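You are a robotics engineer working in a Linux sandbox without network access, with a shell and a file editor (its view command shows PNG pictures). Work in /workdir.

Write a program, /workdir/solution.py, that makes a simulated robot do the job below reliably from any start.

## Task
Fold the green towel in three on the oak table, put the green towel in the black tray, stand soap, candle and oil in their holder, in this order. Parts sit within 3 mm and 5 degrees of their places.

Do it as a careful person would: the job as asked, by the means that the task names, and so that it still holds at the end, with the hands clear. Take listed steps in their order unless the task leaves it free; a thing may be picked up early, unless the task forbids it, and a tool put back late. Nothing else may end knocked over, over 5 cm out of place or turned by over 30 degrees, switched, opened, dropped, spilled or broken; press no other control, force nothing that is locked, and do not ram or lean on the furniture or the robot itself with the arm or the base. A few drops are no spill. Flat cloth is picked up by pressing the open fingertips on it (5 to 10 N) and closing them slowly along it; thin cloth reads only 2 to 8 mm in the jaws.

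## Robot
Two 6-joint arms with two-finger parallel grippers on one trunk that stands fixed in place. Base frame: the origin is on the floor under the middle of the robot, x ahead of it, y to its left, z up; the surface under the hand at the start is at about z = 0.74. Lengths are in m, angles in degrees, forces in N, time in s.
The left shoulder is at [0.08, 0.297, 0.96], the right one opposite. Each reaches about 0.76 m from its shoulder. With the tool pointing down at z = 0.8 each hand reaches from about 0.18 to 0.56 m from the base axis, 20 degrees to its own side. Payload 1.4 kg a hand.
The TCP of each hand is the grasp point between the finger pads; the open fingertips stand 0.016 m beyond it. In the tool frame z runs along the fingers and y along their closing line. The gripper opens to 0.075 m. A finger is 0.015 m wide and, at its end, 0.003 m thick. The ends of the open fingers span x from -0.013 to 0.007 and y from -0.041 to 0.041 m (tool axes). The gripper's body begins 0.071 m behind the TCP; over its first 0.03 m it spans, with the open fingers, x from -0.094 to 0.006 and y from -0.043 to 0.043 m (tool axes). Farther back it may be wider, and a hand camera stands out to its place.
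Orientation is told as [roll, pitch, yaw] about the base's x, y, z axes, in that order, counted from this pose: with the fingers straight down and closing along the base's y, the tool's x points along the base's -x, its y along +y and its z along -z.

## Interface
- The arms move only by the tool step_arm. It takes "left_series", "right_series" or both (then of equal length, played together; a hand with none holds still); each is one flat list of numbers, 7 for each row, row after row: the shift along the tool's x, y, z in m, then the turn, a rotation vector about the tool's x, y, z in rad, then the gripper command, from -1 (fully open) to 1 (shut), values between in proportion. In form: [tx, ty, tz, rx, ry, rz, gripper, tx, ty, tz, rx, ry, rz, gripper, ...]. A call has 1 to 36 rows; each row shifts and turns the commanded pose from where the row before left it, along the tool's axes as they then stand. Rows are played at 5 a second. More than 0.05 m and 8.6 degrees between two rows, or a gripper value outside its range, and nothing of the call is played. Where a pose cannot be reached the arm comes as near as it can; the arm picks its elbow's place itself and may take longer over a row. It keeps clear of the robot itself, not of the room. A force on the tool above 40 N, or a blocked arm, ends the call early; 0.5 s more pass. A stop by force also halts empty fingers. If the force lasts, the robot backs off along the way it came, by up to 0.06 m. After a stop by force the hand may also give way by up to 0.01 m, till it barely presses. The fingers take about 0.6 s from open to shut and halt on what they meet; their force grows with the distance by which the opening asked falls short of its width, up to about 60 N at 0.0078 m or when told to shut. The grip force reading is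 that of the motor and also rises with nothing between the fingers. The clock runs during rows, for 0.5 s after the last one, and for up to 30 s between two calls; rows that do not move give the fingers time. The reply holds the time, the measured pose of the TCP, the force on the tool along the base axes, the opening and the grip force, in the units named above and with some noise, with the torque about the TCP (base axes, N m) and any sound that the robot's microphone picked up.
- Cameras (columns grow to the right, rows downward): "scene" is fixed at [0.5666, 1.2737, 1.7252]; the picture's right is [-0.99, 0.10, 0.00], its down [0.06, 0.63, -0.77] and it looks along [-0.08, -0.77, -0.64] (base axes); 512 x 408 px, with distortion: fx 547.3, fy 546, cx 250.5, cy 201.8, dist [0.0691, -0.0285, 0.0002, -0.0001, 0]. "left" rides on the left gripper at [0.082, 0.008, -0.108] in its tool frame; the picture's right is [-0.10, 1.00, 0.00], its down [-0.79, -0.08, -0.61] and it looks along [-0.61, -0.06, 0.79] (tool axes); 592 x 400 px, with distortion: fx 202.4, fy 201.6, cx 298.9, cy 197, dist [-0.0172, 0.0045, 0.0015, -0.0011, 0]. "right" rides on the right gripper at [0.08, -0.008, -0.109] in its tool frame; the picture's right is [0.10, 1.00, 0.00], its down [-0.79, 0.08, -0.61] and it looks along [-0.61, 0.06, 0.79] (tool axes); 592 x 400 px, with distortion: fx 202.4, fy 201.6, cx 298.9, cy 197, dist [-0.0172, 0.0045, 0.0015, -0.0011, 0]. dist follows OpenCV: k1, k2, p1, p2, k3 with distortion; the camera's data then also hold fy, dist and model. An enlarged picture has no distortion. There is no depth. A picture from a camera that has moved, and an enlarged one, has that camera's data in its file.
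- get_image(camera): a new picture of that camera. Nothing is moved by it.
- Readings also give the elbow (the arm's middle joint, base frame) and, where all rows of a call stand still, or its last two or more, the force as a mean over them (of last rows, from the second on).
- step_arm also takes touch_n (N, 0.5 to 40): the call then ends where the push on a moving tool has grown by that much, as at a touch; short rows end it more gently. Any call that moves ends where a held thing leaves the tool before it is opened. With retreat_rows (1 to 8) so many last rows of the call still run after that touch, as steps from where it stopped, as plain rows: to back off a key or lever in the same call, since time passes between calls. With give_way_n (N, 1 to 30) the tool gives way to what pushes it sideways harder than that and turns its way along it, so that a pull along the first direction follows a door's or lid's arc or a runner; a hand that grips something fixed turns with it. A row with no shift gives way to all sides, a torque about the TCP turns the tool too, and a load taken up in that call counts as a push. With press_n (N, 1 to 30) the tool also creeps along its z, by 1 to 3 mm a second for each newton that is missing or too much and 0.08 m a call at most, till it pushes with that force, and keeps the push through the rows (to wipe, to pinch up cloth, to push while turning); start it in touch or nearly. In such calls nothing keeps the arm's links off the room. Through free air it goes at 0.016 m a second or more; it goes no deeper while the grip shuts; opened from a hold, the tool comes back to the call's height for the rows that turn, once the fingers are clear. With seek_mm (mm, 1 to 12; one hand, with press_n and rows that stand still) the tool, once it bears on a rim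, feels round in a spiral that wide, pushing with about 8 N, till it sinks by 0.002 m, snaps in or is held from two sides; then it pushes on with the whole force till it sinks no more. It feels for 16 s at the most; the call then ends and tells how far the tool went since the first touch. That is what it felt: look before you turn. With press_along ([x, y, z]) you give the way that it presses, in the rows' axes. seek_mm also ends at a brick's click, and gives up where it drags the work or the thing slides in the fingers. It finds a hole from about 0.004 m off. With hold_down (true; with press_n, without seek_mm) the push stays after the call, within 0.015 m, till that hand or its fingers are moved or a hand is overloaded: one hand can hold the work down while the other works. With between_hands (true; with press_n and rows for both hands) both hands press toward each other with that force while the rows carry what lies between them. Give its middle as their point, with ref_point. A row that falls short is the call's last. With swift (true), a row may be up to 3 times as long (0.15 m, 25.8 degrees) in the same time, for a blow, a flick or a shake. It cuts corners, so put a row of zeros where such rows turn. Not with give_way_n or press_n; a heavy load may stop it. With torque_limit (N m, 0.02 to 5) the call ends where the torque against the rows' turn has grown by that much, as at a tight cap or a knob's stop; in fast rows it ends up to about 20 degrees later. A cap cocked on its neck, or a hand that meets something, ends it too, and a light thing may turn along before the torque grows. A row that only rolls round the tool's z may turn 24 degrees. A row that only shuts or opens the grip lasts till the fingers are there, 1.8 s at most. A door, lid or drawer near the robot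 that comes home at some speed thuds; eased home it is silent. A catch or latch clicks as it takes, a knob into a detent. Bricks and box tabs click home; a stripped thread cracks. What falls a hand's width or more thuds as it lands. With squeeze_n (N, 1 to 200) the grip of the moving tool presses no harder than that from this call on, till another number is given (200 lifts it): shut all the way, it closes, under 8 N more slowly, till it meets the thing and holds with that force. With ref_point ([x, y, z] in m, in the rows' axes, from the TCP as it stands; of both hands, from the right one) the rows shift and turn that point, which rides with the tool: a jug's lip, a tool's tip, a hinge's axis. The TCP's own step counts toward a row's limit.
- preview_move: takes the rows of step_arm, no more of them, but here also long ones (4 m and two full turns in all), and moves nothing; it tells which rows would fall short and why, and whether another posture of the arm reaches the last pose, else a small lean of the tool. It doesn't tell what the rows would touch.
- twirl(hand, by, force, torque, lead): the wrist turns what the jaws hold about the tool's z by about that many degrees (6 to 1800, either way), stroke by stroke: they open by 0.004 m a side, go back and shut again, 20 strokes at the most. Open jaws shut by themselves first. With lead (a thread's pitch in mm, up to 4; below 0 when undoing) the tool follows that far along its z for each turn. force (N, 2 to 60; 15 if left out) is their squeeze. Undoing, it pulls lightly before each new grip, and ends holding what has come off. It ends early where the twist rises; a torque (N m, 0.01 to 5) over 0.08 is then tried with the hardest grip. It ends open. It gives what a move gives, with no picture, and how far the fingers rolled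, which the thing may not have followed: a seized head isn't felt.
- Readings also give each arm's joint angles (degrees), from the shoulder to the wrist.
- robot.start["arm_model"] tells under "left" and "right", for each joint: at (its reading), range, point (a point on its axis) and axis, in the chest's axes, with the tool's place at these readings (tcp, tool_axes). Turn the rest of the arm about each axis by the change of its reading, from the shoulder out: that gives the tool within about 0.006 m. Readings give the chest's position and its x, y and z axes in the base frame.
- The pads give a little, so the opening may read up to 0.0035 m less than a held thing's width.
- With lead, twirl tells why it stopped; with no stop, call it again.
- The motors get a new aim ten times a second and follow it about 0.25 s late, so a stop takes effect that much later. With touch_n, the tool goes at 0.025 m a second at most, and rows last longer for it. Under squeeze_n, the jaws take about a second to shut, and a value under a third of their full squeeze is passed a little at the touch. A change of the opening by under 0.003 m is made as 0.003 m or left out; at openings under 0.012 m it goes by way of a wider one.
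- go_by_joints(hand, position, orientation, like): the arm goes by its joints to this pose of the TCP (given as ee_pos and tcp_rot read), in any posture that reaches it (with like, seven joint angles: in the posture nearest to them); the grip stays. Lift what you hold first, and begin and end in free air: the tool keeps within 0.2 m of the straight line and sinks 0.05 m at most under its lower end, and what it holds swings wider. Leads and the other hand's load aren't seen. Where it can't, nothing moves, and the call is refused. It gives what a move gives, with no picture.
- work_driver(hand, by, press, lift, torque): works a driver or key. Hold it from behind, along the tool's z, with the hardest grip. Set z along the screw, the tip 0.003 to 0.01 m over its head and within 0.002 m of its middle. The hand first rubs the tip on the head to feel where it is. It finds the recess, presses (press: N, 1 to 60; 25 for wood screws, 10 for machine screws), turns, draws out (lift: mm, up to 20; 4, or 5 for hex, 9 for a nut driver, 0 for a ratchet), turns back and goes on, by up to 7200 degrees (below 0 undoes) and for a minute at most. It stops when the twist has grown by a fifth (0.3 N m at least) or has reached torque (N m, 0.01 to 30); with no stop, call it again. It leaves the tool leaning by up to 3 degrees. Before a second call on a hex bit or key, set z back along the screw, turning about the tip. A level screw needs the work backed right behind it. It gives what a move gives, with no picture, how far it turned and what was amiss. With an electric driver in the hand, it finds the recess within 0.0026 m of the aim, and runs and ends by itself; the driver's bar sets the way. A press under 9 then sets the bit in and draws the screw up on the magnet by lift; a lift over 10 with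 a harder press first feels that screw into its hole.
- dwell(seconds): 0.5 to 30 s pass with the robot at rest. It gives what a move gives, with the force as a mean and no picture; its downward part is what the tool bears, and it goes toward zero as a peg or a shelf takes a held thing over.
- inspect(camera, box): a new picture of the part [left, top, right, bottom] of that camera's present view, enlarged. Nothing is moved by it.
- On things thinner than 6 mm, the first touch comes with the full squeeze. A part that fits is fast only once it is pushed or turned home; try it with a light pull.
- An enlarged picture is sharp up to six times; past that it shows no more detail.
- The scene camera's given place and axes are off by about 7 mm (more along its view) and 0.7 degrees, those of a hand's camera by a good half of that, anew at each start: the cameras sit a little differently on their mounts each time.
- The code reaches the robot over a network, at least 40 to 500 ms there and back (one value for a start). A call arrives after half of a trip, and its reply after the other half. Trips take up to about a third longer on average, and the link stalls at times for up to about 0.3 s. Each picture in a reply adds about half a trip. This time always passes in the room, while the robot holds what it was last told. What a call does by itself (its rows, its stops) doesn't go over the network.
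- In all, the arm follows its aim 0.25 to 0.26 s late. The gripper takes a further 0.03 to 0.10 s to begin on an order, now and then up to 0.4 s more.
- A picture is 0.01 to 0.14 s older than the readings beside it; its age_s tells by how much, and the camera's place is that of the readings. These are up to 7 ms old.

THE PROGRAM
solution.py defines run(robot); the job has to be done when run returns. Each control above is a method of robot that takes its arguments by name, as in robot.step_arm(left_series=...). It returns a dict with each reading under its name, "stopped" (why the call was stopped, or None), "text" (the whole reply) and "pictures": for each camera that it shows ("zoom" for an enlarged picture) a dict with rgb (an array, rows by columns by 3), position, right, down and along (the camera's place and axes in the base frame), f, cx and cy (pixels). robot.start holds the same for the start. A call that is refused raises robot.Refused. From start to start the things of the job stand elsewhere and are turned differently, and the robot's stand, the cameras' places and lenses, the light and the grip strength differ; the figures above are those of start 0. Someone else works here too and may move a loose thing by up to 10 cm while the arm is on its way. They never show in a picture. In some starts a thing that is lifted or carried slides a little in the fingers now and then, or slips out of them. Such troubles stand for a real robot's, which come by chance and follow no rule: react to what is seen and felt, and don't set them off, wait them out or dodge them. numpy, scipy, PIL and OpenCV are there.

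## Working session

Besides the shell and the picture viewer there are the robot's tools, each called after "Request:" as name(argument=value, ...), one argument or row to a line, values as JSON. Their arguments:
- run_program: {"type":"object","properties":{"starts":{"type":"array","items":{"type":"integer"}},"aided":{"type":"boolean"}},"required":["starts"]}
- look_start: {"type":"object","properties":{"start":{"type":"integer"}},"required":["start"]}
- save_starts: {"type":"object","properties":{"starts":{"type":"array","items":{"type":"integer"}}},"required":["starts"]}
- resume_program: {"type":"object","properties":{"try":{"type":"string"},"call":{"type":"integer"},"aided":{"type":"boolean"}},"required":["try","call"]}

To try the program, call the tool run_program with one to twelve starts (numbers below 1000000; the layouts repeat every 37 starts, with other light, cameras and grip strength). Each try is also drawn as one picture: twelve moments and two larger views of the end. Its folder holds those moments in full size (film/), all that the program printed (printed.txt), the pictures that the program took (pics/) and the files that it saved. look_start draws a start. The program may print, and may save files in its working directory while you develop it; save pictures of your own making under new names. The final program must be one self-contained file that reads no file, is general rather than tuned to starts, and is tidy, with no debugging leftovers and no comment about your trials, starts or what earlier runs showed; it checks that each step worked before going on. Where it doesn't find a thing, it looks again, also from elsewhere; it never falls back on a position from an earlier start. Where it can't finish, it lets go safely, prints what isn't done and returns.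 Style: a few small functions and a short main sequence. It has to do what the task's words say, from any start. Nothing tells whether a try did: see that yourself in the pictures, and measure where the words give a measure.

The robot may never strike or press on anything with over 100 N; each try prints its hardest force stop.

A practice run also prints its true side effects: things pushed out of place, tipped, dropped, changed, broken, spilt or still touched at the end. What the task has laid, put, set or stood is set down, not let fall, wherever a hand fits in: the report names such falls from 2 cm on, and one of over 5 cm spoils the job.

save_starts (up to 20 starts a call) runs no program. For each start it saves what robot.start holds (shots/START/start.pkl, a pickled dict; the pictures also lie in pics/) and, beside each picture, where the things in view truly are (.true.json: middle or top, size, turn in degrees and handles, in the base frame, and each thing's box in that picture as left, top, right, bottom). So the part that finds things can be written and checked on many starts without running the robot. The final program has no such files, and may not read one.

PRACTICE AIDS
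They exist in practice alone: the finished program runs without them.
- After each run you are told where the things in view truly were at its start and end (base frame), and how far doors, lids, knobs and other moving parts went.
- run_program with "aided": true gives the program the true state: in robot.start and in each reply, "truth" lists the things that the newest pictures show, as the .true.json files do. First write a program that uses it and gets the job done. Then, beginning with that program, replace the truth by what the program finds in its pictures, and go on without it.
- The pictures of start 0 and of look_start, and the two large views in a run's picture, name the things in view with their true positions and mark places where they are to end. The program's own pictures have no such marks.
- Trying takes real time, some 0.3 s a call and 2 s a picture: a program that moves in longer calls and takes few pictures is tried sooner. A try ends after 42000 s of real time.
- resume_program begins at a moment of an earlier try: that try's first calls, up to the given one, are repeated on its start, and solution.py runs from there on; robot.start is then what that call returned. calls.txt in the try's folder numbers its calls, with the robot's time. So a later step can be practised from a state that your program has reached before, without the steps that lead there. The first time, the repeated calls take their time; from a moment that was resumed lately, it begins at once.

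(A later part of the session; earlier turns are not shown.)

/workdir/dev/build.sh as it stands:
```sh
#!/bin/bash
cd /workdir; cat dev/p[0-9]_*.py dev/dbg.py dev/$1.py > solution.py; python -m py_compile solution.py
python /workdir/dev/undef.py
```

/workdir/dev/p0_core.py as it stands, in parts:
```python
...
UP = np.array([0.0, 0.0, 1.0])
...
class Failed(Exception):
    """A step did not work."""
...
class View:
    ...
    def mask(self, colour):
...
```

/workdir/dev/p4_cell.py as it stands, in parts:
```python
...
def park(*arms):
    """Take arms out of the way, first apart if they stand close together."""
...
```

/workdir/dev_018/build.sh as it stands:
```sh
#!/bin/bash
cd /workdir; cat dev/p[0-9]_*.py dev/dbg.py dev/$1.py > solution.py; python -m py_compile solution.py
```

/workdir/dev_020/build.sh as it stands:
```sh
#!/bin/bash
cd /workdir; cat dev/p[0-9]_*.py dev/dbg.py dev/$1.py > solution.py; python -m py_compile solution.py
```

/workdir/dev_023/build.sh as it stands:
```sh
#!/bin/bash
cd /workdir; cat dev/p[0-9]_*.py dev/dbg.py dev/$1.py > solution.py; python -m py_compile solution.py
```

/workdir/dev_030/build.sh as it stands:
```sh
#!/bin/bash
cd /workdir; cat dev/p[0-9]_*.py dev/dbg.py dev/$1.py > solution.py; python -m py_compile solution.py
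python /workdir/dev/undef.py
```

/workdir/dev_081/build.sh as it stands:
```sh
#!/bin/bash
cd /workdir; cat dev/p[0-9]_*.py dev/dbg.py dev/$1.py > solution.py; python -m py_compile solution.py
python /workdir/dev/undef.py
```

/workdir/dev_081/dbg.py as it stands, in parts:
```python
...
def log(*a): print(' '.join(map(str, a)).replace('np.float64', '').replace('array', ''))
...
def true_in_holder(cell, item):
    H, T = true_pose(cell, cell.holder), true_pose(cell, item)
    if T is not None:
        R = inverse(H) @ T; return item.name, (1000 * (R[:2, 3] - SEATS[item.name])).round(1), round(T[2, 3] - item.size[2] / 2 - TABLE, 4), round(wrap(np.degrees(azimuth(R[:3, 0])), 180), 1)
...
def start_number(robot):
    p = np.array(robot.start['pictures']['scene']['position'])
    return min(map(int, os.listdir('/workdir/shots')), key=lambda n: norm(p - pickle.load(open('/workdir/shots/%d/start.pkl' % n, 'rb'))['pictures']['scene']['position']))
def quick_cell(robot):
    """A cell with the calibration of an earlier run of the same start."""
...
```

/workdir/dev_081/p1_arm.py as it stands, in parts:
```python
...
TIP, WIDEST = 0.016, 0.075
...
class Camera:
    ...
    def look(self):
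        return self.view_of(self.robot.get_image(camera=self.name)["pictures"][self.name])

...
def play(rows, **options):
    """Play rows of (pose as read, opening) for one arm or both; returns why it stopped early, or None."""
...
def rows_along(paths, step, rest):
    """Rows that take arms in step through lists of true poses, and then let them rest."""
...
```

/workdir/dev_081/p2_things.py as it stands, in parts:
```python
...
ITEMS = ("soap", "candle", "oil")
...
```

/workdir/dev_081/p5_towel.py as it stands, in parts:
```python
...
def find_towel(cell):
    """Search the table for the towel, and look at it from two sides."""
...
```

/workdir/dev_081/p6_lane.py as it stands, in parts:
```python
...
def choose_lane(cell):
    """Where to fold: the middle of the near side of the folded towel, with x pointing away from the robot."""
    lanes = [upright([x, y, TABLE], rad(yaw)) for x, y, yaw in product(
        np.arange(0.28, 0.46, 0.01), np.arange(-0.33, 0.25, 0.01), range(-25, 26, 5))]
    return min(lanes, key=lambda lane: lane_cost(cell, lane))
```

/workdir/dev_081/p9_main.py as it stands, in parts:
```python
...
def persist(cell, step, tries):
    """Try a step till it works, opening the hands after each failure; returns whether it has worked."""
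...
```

```bash
cd /workdir; cat dev/x25.py dev/x26.py dev/x28.py; sed -n 150,292p dev/p1_arm.py; ls runs/*/state_cal.pkl | sed 's/.*start//; s/\/.*//' | sort -n | uniq | tr '\n' ' '
```

```text
def experiment(robot):
    cell = quick_cell(robot)
    plan = find_towel(cell)
    cell.lane, cell.heap = choose_lane(cell), plan.grid[::6, ::6][plan.mask[::6, ::6]] + 0.04 * UP
    while len(cell.seated) < 3 and persist(cell, do_item, 5): pass
    save_state(cell, 'filled'); persist(cell, put_back, 3)
    park(*cell.arms); cell.scene.look()
    log('RESULT', [true_in_holder(cell, cell.things[n]) for n in ITEMS])
def experiment(robot):
    cell = Cell(robot); cell.extra = {}
    persist(cell, get_bearings, TRIES); report_things(cell); save_state(cell, 'cal')
TRIES = 1
def lean_on(cell, item, n):
    rng = np.random.default_rng(n)
    for _ in range(60):
        a = rng.uniform(0, 6.28); c = cell.holder.T[:3, 3]
        r = next(r for r in np.arange(0, 0.2, 0.002) if outside(cell.holder.T, HOLDER_SIZE, c + r * heading(a)) > 0)
        goal = shifted(lying(item, c + (r + rng.uniform(0.005, 0.022)) * heading(a), a + np.pi + rng.uniform(-0.7, 0.7)), 0.03 * UP)
        if distance.cdist(apply(goal, item.own_skin), np.vstack([i.skin for i in cell.items if i is not item])).min() < 0.006 or outside(cell.table.T, TABLE_SIZE, goal[:3, 3]) > -0.06: continue
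        transfer = best_transfer(cell, item, item.T, goal)
        if transfer:
            goal = transfer.place.T @ inverse(transfer.pick.T) @ item.T
            log('LAY', item.name, goal[:3, 3], goal[:3, 2].round(2)); return set_on_table(cell, transfer.arm, item, pick(cell, item, transfer), goal)
    log('NOLAY', item.name)
def experiment(robot):
    cell = quick_cell(robot); n = start_number(robot); k = [0, 1, 2, 2][n % 4]
    plan = find_towel(cell)
    cell.lane, cell.heap = choose_lane(cell), plan.grid[::6, ::6][plan.mask[::6, ::6]] + 0.04 * UP
    while len(cell.seated) < k and persist(cell, do_item, 5): pass
    persist(cell, lambda cell, f: (find_items(cell, f), lean_on(cell, cell.items[k], n)), 3); set_jaws(cell.arms, WIDEST, squeeze_n=200); park(*cell.arms); save_state(cell, 'laid')
    log('DONE', persist(cell, lambda cell, f: do_item(cell, f + 1), 4))
    park(*cell.arms); cell.scene.look()
    log('RESULT', [true_in_holder(cell, cell.things[n]) for n in ITEMS[:k + 1]])
        """The shift toward the shoulder that brings a point within some reach."""
        return min(reach - norm((point - self.shoulder)[:2]), 0) * heading(self.bearing(point))

    def balls(self, T):
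        """Balls (x, y, z, radius) that enclose the arm in a pose."""
        q = joints_for(self.shoulder, T)[0]
        out = heading(q[0])
        elbow = self.shoulder + (0.02 + UPPER_ARM * np.sin(q[1])) * out + UPPER_ARM * np.cos(q[1]) * UP
        wrist = elbow + FOREARM * (np.sin(q[1] + q[2]) * out + np.cos(q[1] + q[2]) * UP)
        links = np.vstack([np.linspace(self.shoulder, elbow, 5), np.linspace(elbow, wrist, 6)[1:]])
        hand = apply(T, [WRIST, [-0.044, 0, -0.1], [-0.005, 0, -0.045], [0, 0, 0], [0.03, 0, -0.12], CAMERA_PLACE])
        motor = hand[0] + 0.06 * np.cross(unit(hand[0] - wrist), heading(q[0] + np.pi / 2))
        return np.column_stack([np.vstack([links, motor, hand]), [0.045] * 8 + [0.052, 0.055, 0.045, 0.045, 0.062, 0.042, 0.025, 0.025, 0.034]])

    def reaches(self, T, slack=8):
        """Whether a pose lies well within the joints' ranges and keeps the hand off the wall and the robot's body."""
        if self.slack(T) < slack or apply(inverse(self.wall) @ T, ENVELOPE)[:, 0].max() > 0:
            return False
        hand = apply(self.to_read(T), ENVELOPE)
        return (np.abs(hand) > DECK).any(1).all() and distance.cdist(hand[:, :2], POSTS).min() > 0.07

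    def off_wall(self, T):
        """A pose, drawn back till the whole arm is on this side of the wall."""
        balls = np.vstack([self.balls(T), np.pad(apply(T, ENVELOPE), ((0, 0), (0, 1)))])
        return shifted(T, -(apply(inverse(self.wall), balls[:, :3])[:, 0] + balls[:, 3]).max(initial=0) * self.wall[:3, 0])

    def allows(self, T, slack=8, room=ELBOW_ROOM):
        """Whether it reaches a pose clear of the other arm, as that stands now."""
        return self.reaches(T, slack) and gap_between({self: T, self.other: self.other.T}) > room

    def eased(self, T):
        """A pose, or else the nearest one farther out or farther to the arm's own side that it allows."""
        out, aside = heading(self.bearing(T[:3, 3])), np.array([0.0, self.side, 0.0])
        steps = sorted(product(np.arange(0, 0.11, 0.02), repeat=2), key=sum)
        return next((U for U in (shifted(T, a * out + b * aside) for a, b in steps) if self.allows(U, 2)), T)

    def leaning(self, point, yaw=None, least=0, slack=8):
        """The pose with the fingertips at a point, leaning out or in no more than it must; None out of reach."""
        toward = self.bearing(point)
        for tilt in rad(np.r_[least:125:2, -2:-40:-2]):
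            T = pose(point, tool(toward if yaw is None else yaw, tilt, toward)) @ pose(-TIP * UP)
            if self.slack(T) >= slack:
                return T
        return None

    def raised(self, T, height):
        """A pose lifted till the whole hand is above a height, leaning outward where the reach asks for it."""
        axis, least = heading(self.bearing(T[:3, 3]) - np.pi / 2), min(self.slack(T), 6)
        leant = [pose(T[:3, 3], turn(lean * axis) @ T[:3, :3]) for lean in rad(range(0, 60, 3))]
        lifted = (shifted(U, max(height - lowest_point(U), 0) * UP) for U in leant)
        return next((U for U in lifted if self.slack(U) >= least - 0.01), shifted(T, max(height - lowest_point(T), 0) * UP))

    def parked(self):
        return self.leaning(self.shoulder + 0.25 * heading(self.side * rad(100)) + 0.05 * UP, least=16)

    def arc(self, T, start=None, count=12):
        """Poses on the way to a pose on which all joints turn evenly."""
        a, b = (joints_for(self.shoulder, end)[0] for end in (self.T if start is None else start, T))
        return [pose_for(self.shoulder, q) for q in np.linspace(a, b, count + 1)[1:]]


def gap_between(poses):
    """How far the two arms keep from each other in the given poses."""
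    a, b = (arm.balls(arm.to_read(T)) for arm, T in poses.items())
    return float((np.linalg.norm(a[:, None, :3] - b[:, :3], axis=-1) - a[:, None, 3] - b[:, 3]).min())


# ---------------------------------------------------------------- motion

def play(rows, **options):
    """Play rows of (pose as read, opening) for one arm or both; returns why it stopped early, or None."""
    last = {arm: arm.read for arm in rows}
    for first in range(0, len(next(iter(rows.values()))), 36):
        series = {arm: [] for arm in rows}
        for arm in rows:
            for T, arm.opening in rows[arm][first:first + 36]:
                series[arm] += [*apply(inverse(last[arm]), T[:3, 3]), *turn_between(last[arm], T),
                                np.clip(1 - 2 * arm.opening / WIDEST, -1, 1)]
                last[arm] = T
        try:
            reply = arm.robot.step_arm(**{a.name + "_series": [float(v) for v in series[a]] for a in rows}, **options)
        except arm.robot.Refused as refusal:
            raise Failed(f"a move was refused: {refusal}")
        for arm in rows:
            arm.take(reply)
        if reply["stopped"]:
            return reply["stopped"]
    return None


def rows_along(paths, step, rest):
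    """Rows that take arms in step through lists of true poses, and then let them rest."""
    stations = {arm: [arm.read] + [arm.to_read(T) for T in path] for arm, path in paths.items()}
    lengths = np.max([[max(norm(b[:3, 3] - a[:3, 3]) / step, norm(turn_between(a, b)) / min(0.13, 5 * step), 1e-6)
                       for a, b in zip(poses, poses[1:])] for poses in stations.values()], axis=0)
    marks = np.r_[0, np.cumsum(lengths)]
    places = np.interp(np.linspace(0, marks[-1], int(marks[-1]) + 2)[1:], marks, np.arange(len(marks)))
    rows, last = {arm: [] for arm in paths}, {arm: arm.read for arm in paths}
    for place in np.r_[places, [places[-1]] * rest]:
        i = min(int(place), len(lengths) - 1)
        now = {arm: arm.within_range(arm.off_wall(blend(poses[i], poses[i + 1], place - i))) for arm, poses in stations.items()}
        parts = 1 + int(max(max(norm((T - last[arm])[:3, 3]) / 0.049, norm(turn_between(T, last[arm])) / 0.148) for arm, T in now.items()))
        for arm, T in now.items():
            rows[arm] += [(blend(last[arm], T, (part + 1) / parts), arm.opening) for part in range(parts)]
        last = now
    return rows


def move(paths, step=0.04, rest=0):
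    """Take one arm, or both in step, through lists of true poses, by rows no longer than step."""
    for _ in range(2):
        stopped = play(rows_along(paths, step, rest))
        if stopped:
            raise Failed("a move was stopped: " + stopped)
        paths = {arm: path[-1:] for arm, path in paths.items()}
        short = max(norm((arm.T - path[0])[:3, 3]) for arm, path in paths.items())
        if not 0.03 < short < 0.09:
            break
        log('OFF', round(short, 3)) #D
    if short > 0.03:
        raise Failed("a hand did not get where it was sent")


def settle(arm, T, within=0.001):
    """Go straight to a nearby pose, and make up for what the soft joints fall short by, unless something is in the way."""
    gaps = [np.inf]
    for _ in range(4):
        move({arm: [T]}, step=0.02, rest=1)
        gaps.append(norm((arm.T - T)[:3, 3]))
        if not within < gaps[-1] < max(0.7 * gaps[-2], 0.003):
            return


def set_jaws(arms, opening, rows=4, **options):
    return play({arm: [(arm.read, value) for value in np.linspace(min(arm.width, WIDEST), opening, rows + 1)[1:]]
                 for arm in arms}, **options)


def press(arms, force, openings, wiggle=0.0):
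    """Let hands sink straight down till they bear on something with a force, while the jaws take some openings."""
    rows = {arm: [(shifted(arm.read, wiggle * (i < 9) * heading(1.4 * i)) @ pose([0.0006 * (i % 2 == 0), 0, 0]), value)
                  for i, value in enumerate(openings)] for arm in arms}
    return play(rows, press_n=force, press_along=[float(v) for v in -unit(sum(arm.T[2, :3] for arm in arms))])
0 1 2 3 4 5 6 7 8 9 10 11 12 13 14 15 16 17 18 19 20 21 22 23 24 25 26 27 28 29 30 31 32 33 34 35 36 38 39 40 41 45 46 49 50 51 52 53 54 55 56 57 58 59 60 61 62 63 64 65 66 67 68 69 70 71 72 82 119 156 193 200 201 204 207 208 209 300 301 302 303 304 305 306 407 408 409 410 411 412 413 414 415 416 417 418 2006 2014 2021 2022 2043 5319 
```

```bash
cd /workdir; cat > dev/x31.py <<'E'
_move, DROP = move, [None]
def move(paths, step=0.04, rest=0):
    if DROP[0] is not None and step == 0.025 and rest == 2:
        rows = rows_along(paths, step, 2); arm = next(iter(rows)); n = len(rows[arm]) - 2; k = max(2, round(DROP[0] * n)); DROP[0] = None
        w = min(arm.width + 0.012, WIDEST)
        play({arm: [(T, o if i < k - 2 else w) for i, (T, o) in enumerate(rows[arm][:k + 1])]})
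        raise Failed('STAGED DROP %d/%d' % (k, n))
    _move(paths, step, rest)
def experiment(robot):
    cell = quick_cell(robot); rng = np.random.default_rng(start_number(robot) + SEED)
    plan = find_towel(cell)
    cell.lane, cell.heap = choose_lane(cell), plan.grid[::6, ::6][plan.mask[::6, ::6]] + 0.04 * UP
    while len(cell.seated) < 3:
        DROP[0] = rng.uniform(0.3, 0.9); ok = persist(cell, do_item, 6); log('DONE', ok)
        if not ok: break
    park(*cell.arms); cell.scene.look()
    log('RESULT', [true_in_holder(cell, cell.things[n]) for n in ITEMS])
SEED = 0
E
dev/build.sh x31; grep -h 'left the tool' runs/*/log.txt | grep '^  #' | sed -E 's/.*[LR]([0-9]+) \[([^]]*)\].*row ([0-9]+).*/\3\/\1 \2/' | awk '{print $1, $4}' | tr '\n' ';'
```

```text
3/21 0.834;10/16 0.774;13/16 0.761;13/16 0.763;5/5 0.773;10/16 0.762;5/5 0.772;5/5 0.772;16/19 1.003;4/14 0.897;5/5 0.776;11/16 0.759;5/5 0.775;24/24 0.848;5/5 0.775;13/16 0.763;6/15 0.839;10/16 0.768;12/16 0.767;19/23 1.236;10/16 0.772;13/16 0.762;13/16 0.76;12/16 0.76;11/16 0.763;11/16 0.769;5/5 0.773;5/5 0.774;12/16 0.76;5/5 0.766;12/16 0.756;10/16 0.756;11/16 0.76;9/16 0.762;9/16 0.764;9/16 0.764;8/16 0.765;5/5 0.775;4/5 0.772;13/16 0.763;10/16 0.758;5/5 0.773;13/16 0.76;12/16 0.763;11/16 0.764;12/16 0.766;12/16 0.766;11/16 0.765;13/16 0.766;13/16 0.775;11/16 0.762;10/16 0.772;12/16 0.768;12/16 0.763;5/5 0.77;5/5 0.771;11/16 0.765;12/16 0.771;11/16 0.759;12/16 0.757;5/5 0.774;12/16 0.759;12/16 0.762;12/16 0.769;11/16 0.76;13/16 0.764;13/16 0.76;12/16 0.76;13/16 0.76;13/16 0.764;11/16 0.766;13/16 0.758;12/16 0.76;2/2 1.144;8/16 0.771;13/16 0.761;12/16 0.761;10/16 0.772;12/16 0.771;11/16 0.764;19/19 0.816;12/16 0.768;5/8 0.863;9/16 0.778;9/16 0.77;9/16 0.88;11/16 0.755;13/16 0.76;12/16 0.764;12/16 0.761;5/5 0.779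;12/16 0.756;12/16 0.764;8/20 0.809;5/15 0.802;12/16 0.761;10/16 0.766;6/19 0.886;13/16 0.764;13/16 0.763;1/4 0.763;12/16 0.76;10/16 0.756;13/16 0.761;11/16 0.777;5/5 0.773;10/16 0.763;7/11 0.833;13/16 0.765;11/16 0.762;1/7 0.764;13/16 0.761;12/16 0.763;13/16 0.759;12/16 0.758;13/16 0.761;11/16 0.77;12/16 0.751;12/16 0.768;13/16 0.761;12/16 0.765;13/16 0.764;6/13 0.889;12/16 0.769;13/16 0.777;13/16 0.775;5/19 0.891;13/16 0.763;15/17 0.776;13/16 0.764;11/16 0.763;5/19 0.889;5/5 0.771;6/16 0.776;13/16 0.764;10/17 0.893;11/16 0.765;12/16 0.763;13/17 0.775;13/16 0.764;11/16 0.767;13/16 0.755;11/16 0.769;4/19 0.877;12/17 1.224;11/16 0.768;10/17 0.93;12/16 0.759;12/16 0.759;12/16 0.767;11/16 0.766;9/16 0.768;5/5 0.778;13/16 0.759;13/16 0.76;5/5 0.776;5/5 0.778;11/16 0.766;13/16 0.76;13/16 0.758;10/16 0.766;8/16 0.767;12/16 0.767;11/16 0.765;16/16 0.976;12/16 0.767;13/16 0.76;13/16 0.767;12/16 0.767;11/16 0.763;9/16 0.767;13/16 0.761;12/16 0.759;5/5 0.773;8/16 0.775;3/8 0.775;12/16 0.751;13/16 0.762;13/16 0.758;2/2 1.131;5/5 0.771;5/5 0.769;11/16 0.759;14/20 1.048;5/5 0.775;4/5 0.773;13/16 0.762;12/16 0.763;5/5 0.776;10/16 0.767;2/6 0.767;13/16 0.773;12/16 0.759;11/16 0.769;7/16 0.779;13/16 0.763;8/16 0.78;4/8 0.78;5/5 0.772;13/16 0.761;13/16 0.773;12/16 0.761;10/16 0.768;12/16 0.765;9/16 0.767;13/16 0.766;2/2 1.13;13/16 0.76;13/16 0.76;13/16 0.765;5/5 0.77;13/16 0.76;10/16 0.77;13/16 0.758;12/16 0.762;9/16 0.767;2/7 0.767;13/16 0.764;13/16 0.759;2/2 1.124;12/16 0.763;4/5 0.775;13/16 0.764;13/16 0.763;10/16 0.775;11/16 0.771;10/16 0.78;15/18 1.277;11/16 0.76;11/16 0.759;2/5 0.76;9/16 0.767;13/16 0.784;8/16 0.773;3/8 0.772;11/16 0.765;9/16 0.771;13/16 0.764;10/16 0.767;2/2 0.919;4/5 0.774;5/5 0.773;13/16 0.759;12/16 0.76;10/16 0.774;12/16 0.764;13/16 0.758;9/16 0.766;13/16 0.762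;11/16 0.766;6/12 1.096;5/5 0.771;13/16 0.763;12/16 0.761;5/5 0.773;12/16 0.761;1/4 0.761;12/16 0.764;10/16 0.764;5/5 0.77;8/16 0.763;21/21 0.825;10/16 0.762;11/16 0.772;10/16 0.769;5/5 0.779;9/16 0.768;10/16 0.767;6/16 0.871;6/17 0.872;5/16 0.828;5/14 0.852;6/17 0.776;5/5 0.774;10/16 0.761;10/16 0.768;11/16 0.767;12/16 0.761;12/16 0.761;11/16 0.766;11/16 0.762;8/17 0.875;6/16 0.877;9/22 0.845;13/16 0.76;12/16 0.76;13/16 0.759;12/16 0.758;13/16 0.762;13/16 0.76;5/5 0.77;5/5 0.772;5/5 0.771;12/16 0.76;13/16 0.762;11/16 0.761;3/6 0.762;13/16 0.761;13/16 0.775;10/16 0.76;9/16 0.768;10/16 0.766;10/16 0.762;5/5 0.774;5/5 0.777;10/16 0.766;12/16 0.756;10/16 0.762;5/5 0.771;5/5 0.771;11/16 0.763;5/5 0.773;12/16 0.763;5/5 0.773;5/5 0.774;5/5 0.772;9/16 0.778;13/16 0.762;13/16 0.766;13/16 0.762;1/4 0.763;6/16 0.841;9/28 0.806;14/18 0.793;4/17 0.828;7/17 0.826;8/15 0.831;15/17 0.776;7/14 0.88;
```

```bash
cd /workdir; sed -i 's/DROP\[0\] = rng.uniform(0.3, 0.9)/DROP[0] = rng.uniform(0.3, 0.8)/' dev/x31.py; dev/build.sh x31
```

```text
(no output)
```

Request:
run_program(
  starts=[39,40,41,45,46,49,50,51,52,53,54,55],
  aided=true,
)

```text
start 39: the program ran to its end; ended at 331 s after 204 calls; force stops 0; side effects: none; picture: runs/087_start39/film.png
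truly, at the start (base frame, m): green towel middle [0.449, -0.256, 0.768], its own corners [[0.366, -0.158, 0.749], [0.45, -0.19, 0.743], [0.549, -0.366, 0.745], [0.5, -0.192, 0.743]], 20% lying open; oak table top [0.485, -0.23, 0.74], turned 90.0 degrees; guest tray top [0.483, -0.527, 0.745], turned -81.0 degrees; stone holder middle [0.495, 0.221, 0.755], turned 19.0 degrees; guest soap middle [0.361, 0.308, 0.77], turned 167.0 degrees; votive candle middle [0.221, 0.019, 0.767], turned 157.0 degrees; bath oil middle [0.31, 0.051, 0.782], turned 117.0 degrees; black tray middle [0.483, -0.527, 0.751], turned -81.0 degrees
truly, at the end (base frame, m): green towel middle [0.449, -0.256, 0.768], its own corners [[0.366, -0.158, 0.749], [0.45, -0.19, 0.743], [0.549, -0.366, 0.745], [0.5, -0.192, 0.743]], 20% lying open; guest tray top [0.483, -0.527, 0.745], turned -81.0 degrees; stone holder middle [0.495, 0.221, 0.755], turned 19.0 degrees; guest soap middle [0.484, 0.255, 0.786], turned -161.0 degrees; votive candle middle [0.476, 0.193, 0.783], turned 164.0 degrees; bath oil middle [0.533, 0.213, 0.798], turned -176.0 degrees; black pebble middle [0.31, 0.631, 0.748], turned -93.0 degrees

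start 40: the program ran to its end; ended at 436 s after 284 calls; force stops 0; side effects: none; picture: runs/087_start40/film.png
truly, at the start (base frame, m): green towel middle [0.495, 0.007, 0.765], its own corners [[0.396, 0.096, 0.749], [0.494, 0.069, 0.743], [0.59, -0.104, 0.757], [0.513, 0.061, 0.745]], 22% lying open; oak table top [0.585, -0.03, 0.74], turned 90.0 degrees; guest tray top [0.56, -0.461, 0.745], turned -98.0 degrees; stone holder middle [0.607, 0.215, 0.755], turned 162.0 degrees; guest soap middle [0.36, 0.472, 0.77], turned -100.0 degrees; votive candle middle [0.469, 0.422, 0.767], turned 140.0 degrees; bath oil middle [0.326, 0.18, 0.782], turned 167.0 degrees; black pebble middle [0.409, 0.831, 0.748], turned -93.0 degrees; red pebble middle [0.495, 0.839, 0.749], turned -95.0 degrees
truly, at the end (base frame, m): green towel middle [0.495, 0.007, 0.765], its own corners [[0.396, 0.096, 0.749], [0.494, 0.069, 0.743], [0.59, -0.104, 0.757], [0.513, 0.061, 0.745]], 22% lying open; oak table top [0.585, -0.03, 0.74], turned 90.0 degrees; guest tray top [0.56, -0.461, 0.745], turned -98.0 degrees; stone holder middle [0.608, 0.215, 0.755], turned 162.0 degrees; guest soap middle [0.598, 0.181, 0.786], turned 161.0 degrees; votive candle middle [0.641, 0.225, 0.783], turned -52.0 degrees; bath oil middle [0.584, 0.245, 0.798], turned -163.0 degrees

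start 41: the program ran to its end; ended at 331 s after 214 calls; force stops 0; side effects: none; picture: runs/087_start41/film.png
truly, at the start (base frame, m): green towel middle [0.45, -0.233, 0.769], its own corners [[0.353, -0.155, 0.745], [0.444, -0.173, 0.743], [0.565, -0.335, 0.743], [0.446, -0.179, 0.75]], 18% lying open; guest tray top [0.391, -0.51, 0.745], turned -76.0 degrees; stone holder middle [0.61, 0.078, 0.755], turned 145.0 degrees; guest soap middle [0.4, 0.297, 0.77], turned -114.0 degrees; votive candle middle [0.356, 0.04, 0.767], turned -137.0 degrees; bath oil middle [0.227, 0.203, 0.782], turned -74.0 degrees; black tray middle [0.391, -0.51, 0.751], turned -76.0 degrees
truly, at the end (base frame, m): green towel middle [0.45, -0.233, 0.769], its own corners [[0.353, -0.155, 0.745], [0.444, -0.173, 0.743], [0.565, -0.335, 0.743], [0.446, -0.179, 0.75]], 18% lying open; guest tray top [0.391, -0.51, 0.745], turned -76.0 degrees; stone holder middle [0.61, 0.078, 0.755], turned 145.0 degrees; guest soap middle [0.59, 0.048, 0.786], turned 146.0 degrees; votive candle middle [0.645, 0.079, 0.783], turned 114.0 degrees; bath oil middle [0.594, 0.114, 0.798], turned 11.0 degrees; black pebble middle [0.31, 0.631, 0.748], turned -93.0 degrees

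start 45: the program ran to its end; ended at 415 s after 222 calls; force stops 0; side effects: none; picture: runs/087_start45/film.png
truly, at the start (base frame, m): green towel middle [0.514, -0.101, 0.768], its own corners [[0.476, 0.019, 0.748], [0.55, -0.053, 0.743], [0.563, -0.238, 0.743], [0.589, -0.06, 0.743]], 19% lying open; oak table top [0.534, -0.152, 0.74], turned 45.0 degrees; guest tray top [0.209, -0.346, 0.745], turned -117.0 degrees; stone holder middle [0.771, 0.251, 0.755], turned 135.0 degrees; guest soap middle [0.642, 0.251, 0.77], turned 148.0 degrees; votive candle middle [0.506, 0.114, 0.767], turned -49.0 degrees; bath oil middle [0.453, 0.194, 0.782], turned 94.0 degrees; black tray middle [0.209, -0.346, 0.751], turned -117.0 degrees
truly, at the end (base frame, m): green towel middle [0.514, -0.101, 0.768], its own corners [[0.476, 0.019, 0.748], [0.55, -0.053, 0.743], [0.563, -0.238, 0.743], [0.589, -0.06, 0.743]], 19% lying open; guest tray top [0.209, -0.346, 0.745], turned -117.0 degrees; stone holder middle [0.651, 0.261, 0.755], turned 124.0 degrees; guest soap middle [0.558, 0.144, 0.77], turned 150.0 degrees; votive candle middle [0.506, 0.114, 0.767], turned -49.0 degrees; bath oil middle [0.453, 0.194, 0.782], turned 94.0 degrees; black tray middle [0.209, -0.346, 0.751], turned -117.0 degrees

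start 46: the program ran to its end; ended at 321 s after 208 calls; force stops 0; side effects: none; picture: runs/087_start46/film.png
truly, at the start (base frame, m): green towel middle [0.592, -0.071, 0.766], its own corners [[0.498, 0.009, 0.746], [0.585, -0.012, 0.743], [0.704, -0.171, 0.744], [0.615, -0.007, 0.743]], 20% lying open; oak table top [0.635, -0.08, 0.74], turned 90.0 degrees; guest tray top [0.53, -0.383, 0.745], turned -73.0 degrees; stone holder middle [0.738, 0.379, 0.755], turned -12.0 degrees; guest soap middle [0.537, 0.248, 0.77], turned 114.0 degrees; votive candle middle [0.373, 0.225, 0.767], turned -131.0 degrees; bath oil middle [0.512, 0.148, 0.782], turned -179.0 degrees; black pebble middle [0.459, 0.781, 0.748], turned -93.0 degrees; red pebble middle [0.545, 0.789, 0.749], turned -95.0 degrees; black tray middle [0.53, -0.383, 0.751], turned -73.0 degrees
truly, at the end (base frame, m): green towel middle [0.592, -0.071, 0.766], its own corners [[0.498, 0.009, 0.746], [0.585, -0.012, 0.743], [0.704, -0.171, 0.744], [0.615, -0.007, 0.743]], 20% lying open; oak table top [0.635, -0.08, 0.74], turned 90.0 degrees; guest tray top [0.53, -0.383, 0.745], turned -73.0 degrees; stone holder middle [0.71, 0.369, 0.755], turned 1.0 degrees; guest soap middle [0.71, 0.404, 0.786], turned -179.0 degrees; votive candle middle [0.683, 0.347, 0.783], turned -45.0 degrees; bath oil middle [0.744, 0.348, 0.798], turned -166.0 degrees

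start 49: the program ran to its end; ended at 524 s after 349 calls; force stops 1, the hardest at 40 N; side effects: none; picture: runs/087_start49/film.png
truly, at the start (base frame, m): green towel middle [0.524, -0.047, 0.769], its own corners [[0.459, 0.063, 0.743], [0.543, -0.007, 0.743], [0.587, -0.179, 0.743], [0.603, -0.001, 0.744]], 19% lying open; oak table top [0.535, -0.08, 0.74], turned 90.0 degrees; guest tray top [0.466, -0.406, 0.745], turned -83.0 degrees; stone holder middle [0.477, 0.332, 0.755], turned -138.0 degrees; guest soap middle [0.291, 0.345, 0.77], turned 80.0 degrees; votive candle middle [0.333, 0.242, 0.767], turned -171.0 degrees; bath oil middle [0.349, 0.348, 0.782], turned 149.0 degrees
truly, at the end (base frame, m): green towel middle [0.524, -0.046, 0.768], its own corners [[0.457, 0.066, 0.743], [0.543, -0.007, 0.743], [0.587, -0.179, 0.744], [0.603, -0.001, 0.744]], 20% lying open; guest tray top [0.466, -0.406, 0.745], turned -83.0 degrees; stone holder middle [0.477, 0.331, 0.755], turned -138.0 degrees; guest soap middle [0.501, 0.306, 0.786], turned -137.0 degrees; votive candle middle [0.484, 0.366, 0.783], turned 11.0 degrees; bath oil middle [0.439, 0.325, 0.798], turned 153.0 degrees

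start 50: the program ran to its end; ended at 375 s after 255 calls; force stops 0; side effects: none; picture: runs/087_start50/film.png
truly, at the start (base frame, m): green towel middle [0.469, -0.099, 0.765], its own corners [[0.353, -0.045, 0.748], [0.461, -0.045, 0.743], [0.6, -0.169, 0.747], [0.479, -0.032, 0.75]], 22% lying open; oak table top [0.535, -0.08, 0.74], turned 90.0 degrees; guest tray top [0.475, -0.433, 0.745], turned -71.0 degrees; stone holder middle [0.438, 0.415, 0.755], turned 68.0 degrees; guest soap middle [0.455, 0.261, 0.77], turned 58.0 degrees; votive candle middle [0.411, 0.117, 0.767], turned -176.0 degrees; bath oil middle [0.289, 0.164, 0.782], turned 98.0 degrees
truly, at the end (base frame, m): green towel middle [0.469, -0.099, 0.765], its own corners [[0.353, -0.045, 0.748], [0.461, -0.045, 0.743], [0.6, -0.169, 0.747], [0.479, -0.032, 0.75]], 22% lying open; oak table top [0.535, -0.08, 0.74], turned 90.0 degrees; guest tray top [0.475, -0.433, 0.745], turned -71.0 degrees; stone holder middle [0.438, 0.415, 0.755], turned 68.0 degrees; guest soap middle [0.406, 0.428, 0.786], turned -7.0 degrees; votive candle middle [0.447, 0.382, 0.783], turned -125.0 degrees; bath oil middle [0.469, 0.438, 0.798], turned 172.0 degrees

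start 51: the program ran to its end; ended at 430 s after 241 calls; force stops 1, the hardest at 40 N; side effects: none; picture: runs/087_start51/film.png
truly, at the start (base frame, m): green towel middle [0.451, -0.462, 0.771], its own corners [[0.401, -0.347, 0.745], [0.481, -0.419, 0.743], [0.513, -0.597, 0.743], [0.479, -0.403, 0.752]], 17% lying open; oak table top [0.535, -0.38, 0.74], turned 90.0 degrees; guest tray top [0.489, -0.754, 0.745], turned -101.0 degrees; stone holder middle [0.401, 0.047, 0.755], turned 89.0 degrees; guest soap middle [0.356, -0.156, 0.77], turned -73.0 degrees; votive candle middle [0.472, -0.171, 0.767], turned -62.0 degrees; bath oil middle [0.218, -0.051, 0.782], turned 90.0 degrees
truly, at the end (base frame, m): green towel middle [0.451, -0.462, 0.771], its own corners [[0.401, -0.347, 0.745], [0.481, -0.419, 0.743], [0.513, -0.597, 0.743], [0.479, -0.403, 0.752]], 17% lying open; oak table top [0.535, -0.38, 0.74], turned 90.0 degrees; guest tray top [0.489, -0.754, 0.745], turned -101.0 degrees; stone holder middle [0.401, 0.047, 0.755], turned 89.0 degrees; guest soap middle [0.365, 0.047, 0.786], turned -91.0 degrees; votive candle middle [0.421, 0.019, 0.783], turned 81.0 degrees; bath oil middle [0.423, 0.08, 0.798], turned -47.0 degrees

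start 52: the program ran to its end; ended at 524 s after 359 calls; force stops 0; side effects: none; picture: runs/087_start52/film.png
truly, at the start (base frame, m): green towel middle [0.486, 0.015, 0.765], its own corners [[0.394, 0.092, 0.747], [0.473, 0.072, 0.743], [0.604, -0.083, 0.746], [0.472, 0.066, 0.748]], 20% lying open; oak table top [0.585, -0.03, 0.74], turned 90.0 degrees; guest tray top [0.518, -0.371, 0.745], turned -89.0 degrees; stone holder middle [0.476, 0.241, 0.755], turned -175.0 degrees; guest soap middle [0.312, 0.435, 0.77], turned 80.0 degrees; votive candle middle [0.431, 0.357, 0.767], turned 164.0 degrees; bath oil middle [0.523, 0.363, 0.782], turned -167.0 degrees
truly, at the end (base frame, m): green towel middle [0.486, 0.015, 0.765], its own corners [[0.394, 0.092, 0.747], [0.473, 0.072, 0.743], [0.604, -0.083, 0.746], [0.472, 0.066, 0.748]], 20% lying open; guest tray top [0.518, -0.371, 0.745], turned -89.0 degrees; stone holder middle [0.476, 0.241, 0.755], turned -175.0 degrees; guest soap middle [0.479, 0.206, 0.786], turned 6.0 degrees; votive candle middle [0.502, 0.264, 0.783], turned -56.0 degrees; bath oil middle [0.441, 0.259, 0.798], turned 60.0 degrees

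start 53: the program ran to its end; ended at 303 s after 196 calls; force stops 0; side effects: none; picture: runs/087_start53/film.png
truly, at the start (base frame, m): green towel middle [0.402, -0.013, 0.768], its own corners [[0.291, 0.049, 0.747], [0.392, 0.048, 0.742], [0.529, -0.086, 0.743], [0.395, 0.051, 0.764]], 18% lying open; guest tray top [0.415, -0.427, 0.745], turned -93.0 degrees; stone holder middle [0.621, 0.27, 0.755], turned 11.0 degrees; guest soap middle [0.255, 0.446, 0.77], turned -29.0 degrees; votive candle middle [0.433, 0.455, 0.767], turned -173.0 degrees; bath oil middle [0.279, 0.336, 0.782], turned -2.0 degrees
truly, at the end (base frame, m): green towel middle [0.402, -0.013, 0.768], its own corners [[0.291, 0.049, 0.747], [0.392, 0.048, 0.742], [0.529, -0.086, 0.743], [0.395, 0.051, 0.764]], 18% lying open; guest tray top [0.415, -0.427, 0.745], turned -93.0 degrees; stone holder middle [0.621, 0.27, 0.755], turned 11.0 degrees; guest soap middle [0.615, 0.304, 0.786], turned 11.0 degrees; votive candle middle [0.599, 0.244, 0.783], turned -114.0 degrees; bath oil middle [0.658, 0.256, 0.798], turned -53.0 degrees

start 54: the program ran to its end; ended at 344 s after 236 calls; force stops 0; side effects: none; picture: runs/087_start54/film.png
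truly, at the start (base frame, m): green towel middle [0.509, -0.192, 0.771], its own corners [[0.441, -0.078, 0.748], [0.54, -0.146, 0.743], [0.574, -0.326, 0.743], [0.541, -0.136, 0.757]], 17% lying open; oak table top [0.585, -0.13, 0.74], turned 90.0 degrees; guest tray top [0.572, -0.509, 0.745], turned -79.0 degrees; stone holder middle [0.49, 0.367, 0.755], turned -29.0 degrees; guest soap middle [0.589, 0.128, 0.77], turned -51.0 degrees; votive candle middle [0.346, 0.417, 0.767], turned -59.0 degrees; bath oil middle [0.381, 0.166, 0.782], turned 119.0 degrees
truly, at the end (base frame, m): green towel middle [0.509, -0.192, 0.771], its own corners [[0.441, -0.078, 0.748], [0.54, -0.146, 0.743], [0.574, -0.326, 0.743], [0.541, -0.136, 0.757]], 17% lying open; oak table top [0.585, -0.13, 0.74], turned 90.0 degrees; guest tray top [0.572, -0.509, 0.745], turned -79.0 degrees; stone holder middle [0.49, 0.367, 0.755], turned -29.0 degrees; guest soap middle [0.507, 0.398, 0.786], turned 75.0 degrees; votive candle middle [0.456, 0.363, 0.783], turned -45.0 degrees; bath oil middle [0.509, 0.333, 0.798], turned 62.0 degrees

start 55: the program ran to its end; ended at 476 s after 310 calls; force stops 0; side effects: none; picture: runs/087_start55/film.png
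truly, at the start (base frame, m): green towel middle [0.404, -0.349, 0.767], its own corners [[0.285, -0.282, 0.746], [0.391, -0.284, 0.743], [0.532, -0.421, 0.743], [0.428, -0.317, 0.743]], 20% lying open; oak table top [0.535, -0.33, 0.74], turned 90.0 degrees; guest tray top [0.478, -0.636, 0.745], turned -107.0 degrees; stone holder middle [0.59, -0.019, 0.755], turned 128.0 degrees; guest soap middle [0.365, 0.143, 0.77], turned 18.0 degrees; votive candle middle [0.322, -0.031, 0.767], turned 43.0 degrees; bath oil middle [0.368, 0.052, 0.782], turned 8.0 degrees; black pebble middle [0.36, 0.531, 0.748], turned -93.0 degrees; red pebble middle [0.445, 0.538, 0.749], turned -95.0 degrees; candle cup middle [0.53, 0.53, 0.746], turned 90.0 degrees; grey pebble middle [0.361, 0.674, 0.749], turned -86.0 degrees; candle cup middle [0.53, 0.61, 0.746], turned 90.0 degrees; white pebble middle [0.444, 0.685, 0.748], turned -84.0 degrees; tea light middle [0.605, 0.61, 0.748], turned 90.0 degrees; yellow pebble middle [0.53, 0.706, 0.748], turned -88.0 degrees
truly, at the end (base frame, m): green towel middle [0.404, -0.349, 0.767], its own corners [[0.285, -0.282, 0.746], [0.391, -0.284, 0.743], [0.532, -0.421, 0.743], [0.428, -0.317, 0.743]], 20% lying open; oak table top [0.535, -0.33, 0.74], turned 90.0 degrees; guest tray top [0.478, -0.636, 0.745], turned -107.0 degrees; stone holder middle [0.59, -0.019, 0.755], turned 128.0 degrees; guest soap middle [0.563, -0.041, 0.786], turned -52.0 degrees; votive candle middle [0.624, -0.028, 0.783], turned -94.0 degrees; bath oil middle [0.587, 0.02, 0.798], turned 12.0 degrees; black pebble middle [0.36, 0.531, 0.748], turned -93.0 degrees; grey pebble middle [0.361, 0.674, 0.749], turned -86.0 degrees
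```

```bash
cd /workdir; for d in runs/087_*; do echo "== $d"; grep -E '^(FAILED|DONE|examine|ASIDE)' $d/log.txt | grep -v 'examine.*\[0. 0. 1.\]' | sed -E "s/\['do_item.*//" | cut -c1-110 | tr '\n' '|' | tr -s ' '; echo; done; grep -h -B6 -A3 'force on' runs/087_start{49,51}/log.txt | cut -c1-260
```

```text
== runs/087_start39
FAILED STAGED DROP 4/7 |DONE True|ASIDE candle right [0.228 0.024] [ 0.37 -0.04] tilt 0|FAILED STAGED DROP 7/12 |DONE True|FAILED STAGED DROP 6/15 |FAILED a move was stopped: stopped in row 6 (left hand): the held thing left the tool; the commanded pose is n|DONE True|
== runs/087_start40
FAILED STAGED DROP 13/19 |DONE True|FAILED STAGED DROP 8/12 |FAILED a move was stopped: stopped in row 8 (left hand): the held thing left the tool; the commanded pose is n|examine candle [ 0.3 0.95 -0.01] [ 1. 1.6 -2.4 -0. ]|ASIDE candle left [0.626 0.308] [0.459 0.347] tilt 25|ASIDE candle left [0.461 0.35 ] [0.46 0.32] tilt 45|DONE True|FAILED STAGED DROP 9/12 |FAILED a move was stopped: stopped in row 4 (left hand): the held thing left the tool; the commanded pose is n|DONE True|
== runs/087_start41
FAILED STAGED DROP 12/15 |examine soap [ 0.08 -1. 0. ] [2.9 0.8 0. 0.7]|ASIDE soap left [0.53 0.196] [0.467 0.229] tilt 10|ASIDE soap left [0.466 0.229] [0.46 0.2 ] tilt 50|DONE True|FAILED STAGED DROP 12/17 |DONE True|ASIDE oil left [0.225 0.202] [0.37 0.05] tilt 0|FAILED STAGED DROP 3/9 |DONE True|
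== runs/087_start45
ASIDE soap left [0.637 0.243] [0.4 0.08] tilt 35|FAILED STAGED DROP 10/17 |FAILED the holder has not come along |FAILED the soap has slid in the fingers |FAILED the soap is out of reach |FAILED the soap is out of reach |FAILED the soap is out of reach |DONE False|
== runs/087_start46
ASIDE soap left [0.534 0.255] [0.46 0.23] tilt 10|FAILED STAGED DROP 9/12 |DONE True|FAILED STAGED DROP 6/17 |DONE True|FAILED STAGED DROP 6/14 |DONE True|
== runs/087_start49
FAILED STAGED DROP 7/14 |examine soap [0.95 0.32 0. ] [-0.1 0.8 0. 0.4]|examine oil [ 0.89 -0.3 0.35] [ 0.4 1.2 0.6 -0. ]|ASIDE soap left [0.294 0.391] [0.44 0.198] tilt 0|ASIDE soap left [0.44 0.199] [0.43 0.17] tilt 45|DONE True|FAILED the oil is not to be seen |examine oil [ 0.86 -0.34 0.39] [ 0.6 1.2 2.9 -0. ]|FAILED STAGED DROP 9/15 |examine oil [ 0.86 -0.34 0.39] [ 0.4 0.8 1.6 -0. ]|DONE True|FAILED the oil is not to be seen |examine oil [ 0.86 -0.34 0.39] [ 0.5 1. 1.3 -0. ]|ASIDE oil left [0.349 0.365] [0.43 0.17] tilt 55|FAILED a move was stopped: stopped in row 4 (left hand): the force on the tool passed its limit at 40 N (the r|examine oil [ 0.86 -0.33 0.39] [ 0.5 1. 2.2 -0. ]|ASIDE oil left [0.349 0.365] [0.43 0.17] tilt 55|FAILED STAGED DROP 7/14 |examine oil [0.95 0.32 0. ] [ 3.1 -0.2 0.5 -0. ]|ASIDE oil left [ 0.354 -0.007] [0.37 0.05] tilt 0|ASIDE oil left [0.371 0.049] [0.34 0.02] tilt 45|DONE True|
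== runs/087_start50
FAILED STAGED DROP 6/9 |DONE True|FAILED STAGED DROP 9/12 |FAILED the candle is not where it was |FAILED a move was stopped: stopped in row 7 (left hand): the held thing left the tool; the commanded pose is n|examine candle [-0.92 0.38 0. ] [-0.3 2. 0. -0. ]|ASIDE candle left [0.553 0.302] [0.46 0.23] tilt 50|DONE True|FAILED STAGED DROP 10/18 |DONE True|
== runs/087_start51
FAILED STAGED DROP 8/10 |examine soap [ 0.01 -0.32 0.95] [ 0.6 0.5 0.8 -0.9]|ASIDE soap right [ 0.381 -0.032] [ 0.37 -0.1 ] tilt 0|DONE True|FAILED STAGED DROP 8/18 |DONE True|ASIDE oil right [ 0.214 -0.049] [ 0.4 -0.1] tilt 0|FAILED STAGED DROP 4/9 |examine oil [0.84 0.54 0. ] [1.6 2.1 0.5 0. ]|ASIDE oil right [ 0.263 -0.041] [ 0.379 -0.064] tilt 0|ASIDE oil right [ 0.38 -0.066] [ 0.4 -0.1] tilt 45|FAILED a move was stopped: stopped in row 4 (right hand): the force on the tool passed its limit at 40 N (the |examine oil [ 0.5 -0.87 0. ] [-1.1 0.6 0.5 -0. ]|ASIDE oil right [ 0.376 -0.061] [ 0.4 -0.1] tilt 45|DONE True|
== runs/087_start52
FAILED STAGED DROP 9/15 |examine soap [ 0.76 -0.63 0.12] [-0.2 -0.7 0.6 0.9]|ASIDE soap left [0.439 0.353] [0.443 0.443] tilt 10|ASIDE soap left [0.444 0.442] [0.43 0.47] tilt 50|DONE True|FAILED the oil is not to be seen |examine oil [ 0.97 -0.22 -0.02] [ 0.8 -1.2 -2.6 -0. ]|FAILED STAGED DROP 4/7 |examine oil [ 0.97 -0.22 -0.06] [ 0.9 -0.3 -0.6 0. ]|DONE True|FAILED the oil is not to be seen |examine oil [ 0.97 -0.22 -0.06] [ 1.1 -0.3 -0.5 0. ]|ASIDE oil left [0.523 0.364] [0.468 0.339] tilt 15|FAILED STAGED DROP 10/17 |examine oil [0.72 0.65 0.24] [-0.7 -1.2 -2.7 -0. ]|ASIDE oil left [0.469 0.325] [0.468 0.339] tilt 0|FAILED the fingers close on something else or on nothing |examine oil [ 1. -0.08 0. ] [ 0.9 -0.2 0.5 -0. ]|ASIDE oil left [0.515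 0.38 ] [0.471 0.37 ] tilt 15|ASIDE oil left [0.473 0.368] [0.46 0.41] tilt 45|DONE True|
== runs/087_start53
FAILED STAGED DROP 6/19 |DONE True|FAILED STAGED DROP 10/15 |DONE True|FAILED STAGED DROP 9/19 |DONE True|
== runs/087_start54
FAILED STAGED DROP 5/13 |examine soap [-0.64 0.77 0. ] [-1.5 -0.2 0. 89.7]|ASIDE soap left [0.648 0.183] [0.37 0.05] tilt 55|DONE True|FAILED STAGED DROP 4/7 |DONE True|FAILED STAGED DROP 3/9 |examine oil [0.66 0.75 0. ] [-0.4 1.7 0.5 -0. ]|ASIDE oil left [0.412 0.176] [0.47 0.241] tilt 0|ASIDE oil left [0.469 0.241] [0.46 0.2 ] tilt 45|FAILED the oil is not where it was |examine oil [-0.21 -0.97 -0.12] [-0.5 1.8 -4. 0. ]|ASIDE oil left [0.469 0.246] [0.46 0.2 ] tilt 50|DONE True|
== runs/087_start55
FAILED STAGED DROP 11/16 |ASIDE soap left [0.432 0.056] [0.43 0.14] tilt 5|DONE True|FAILED the fingers close on something else or on nothing |FAILED STAGED DROP 11/15 |examine candle [-1. 0.01 0. ] [ 1. -0.7 0. 0. ]|ASIDE candle right [ 0.486 -0.035] [ 0.4 -0.07] tilt 40|FAILED the candle has slid in the fingers |DONE True|FAILED STAGED DROP 5/13 |DONE True|
  #261 t=360/419 L12 [0.02  0.556 1.037] w74.9 F[1 3 2]    
find holder scene 0.83 1.0
SURVEY [-0.1 -0.4  0.  -0.2]
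ASIDE oil left [0.349 0.365] [0.43 0.17] tilt 55
  #264 t=367/428 L20 [0.401 0.344 0.847] w74.9 F[0 0 1]    
pick 0.6 [1.4 0.6]
  #267 t=370/431 L4 [0.402 0.345 0.793] w58.0 F[1 0 0]  stopped in row 4 (left hand): the force on the tool passed its limit at 40 N (the readings are from after the  ['stops so far: 1, the hardest at 40 N'] [[-2.6, 43.7, 0.0, 90.6, 54.5, 93.2, -26.2]]
Trouble: a move was stopped: stopped in row 4 (left hand): the force on the tool passed its limit at 40 N (the readings are from after the stop); the commanded pose is now the measured one
FAILED a move was stopped: stopped in row 4 (left hand): the force on the tool passed its limit at 40 N (the readings are from after the stop); the commanded pose is now the measured one ['do_item', 'stand_in_holder', 'prepare_transfer', 'set_aside', 'pick', '
  #268 t=371/433 L4 [0.4   0.343 0.794] w74.7 F[0 0 1] R4 [ 0.018 -0.551  1.034] w75.0 F[ 1  2 -2] {'squeeze_n': 200}  ['stops so far: 1, the hardest at 40 N'] 
STATE fail call 268
  #269 t=376/437 L19 [0.021 0.557 1.03 ] w74.9 F[1 2 2]   ['stops so far: 1, the hardest at 40 N'] 
--
  #184 t=326/302 R7 [ 0.411 -0.111  0.765] w31.3 F[-1  0  6] {'press_n': 3, 'press_along': [0.0384554438457264, -0.031116861566347662, 0.9987757104399811]}   
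  #185 t=328/303 R3 [ 0.411 -0.111  0.766] w43.2 F[0 0 0] {'squeeze_n': 200}   
  #186 t=330/304 R4 [ 0.41  -0.113  0.833] w43.2 F[ 3  2 -1]    
ASIDE oil right [ 0.38  -0.066] [ 0.4 -0.1] tilt 45
  #187 t=334/307 R11 [ 0.409 -0.107  0.833] w75.1 F[0 0 1]    
pick 0.71 [-4.5  2.4]
  #190 t=336/309 R4 [ 0.403 -0.107  0.767] w58.1 F[-1  0  1]  stopped in row 4 (right hand): the force on the tool passed its limit at 40 N (the readings are from after the ['stops so far: 1, the hardest at 40 N'] [[8.7, 61.2, 0.0, 82.6, 55.5, 49.2, 63.4]]
Trouble: a move was stopped: stopped in row 4 (right hand): the force on the tool passed its limit at 40 N (the readings are from after the stop); the commanded pose is now the measured one
FAILED a move was stopped: stopped in row 4 (right hand): the force on the tool passed its limit at 40 N (the readings are from after the stop); the commanded pose is now the measured one ['do_item', 'stand_in_holder', 'prepare_transfer', 'set_aside', 'pick', 
  #191 t=338/310 L4 [0.021 0.549 1.029] w75.1 F[0 1 0] R4 [ 0.403 -0.107  0.767] w75.1 F[1 0 0] {'squeeze_n': 200}  ['stops so far: 1, the hardest at 40 N'] 
STATE fail call 191
  #192 t=342/313 R20 [ 0.017 -0.542  1.035] w75.1 F[ 0  1 -2]   ['stops so far: 1, the hardest at 40 N'] 
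```

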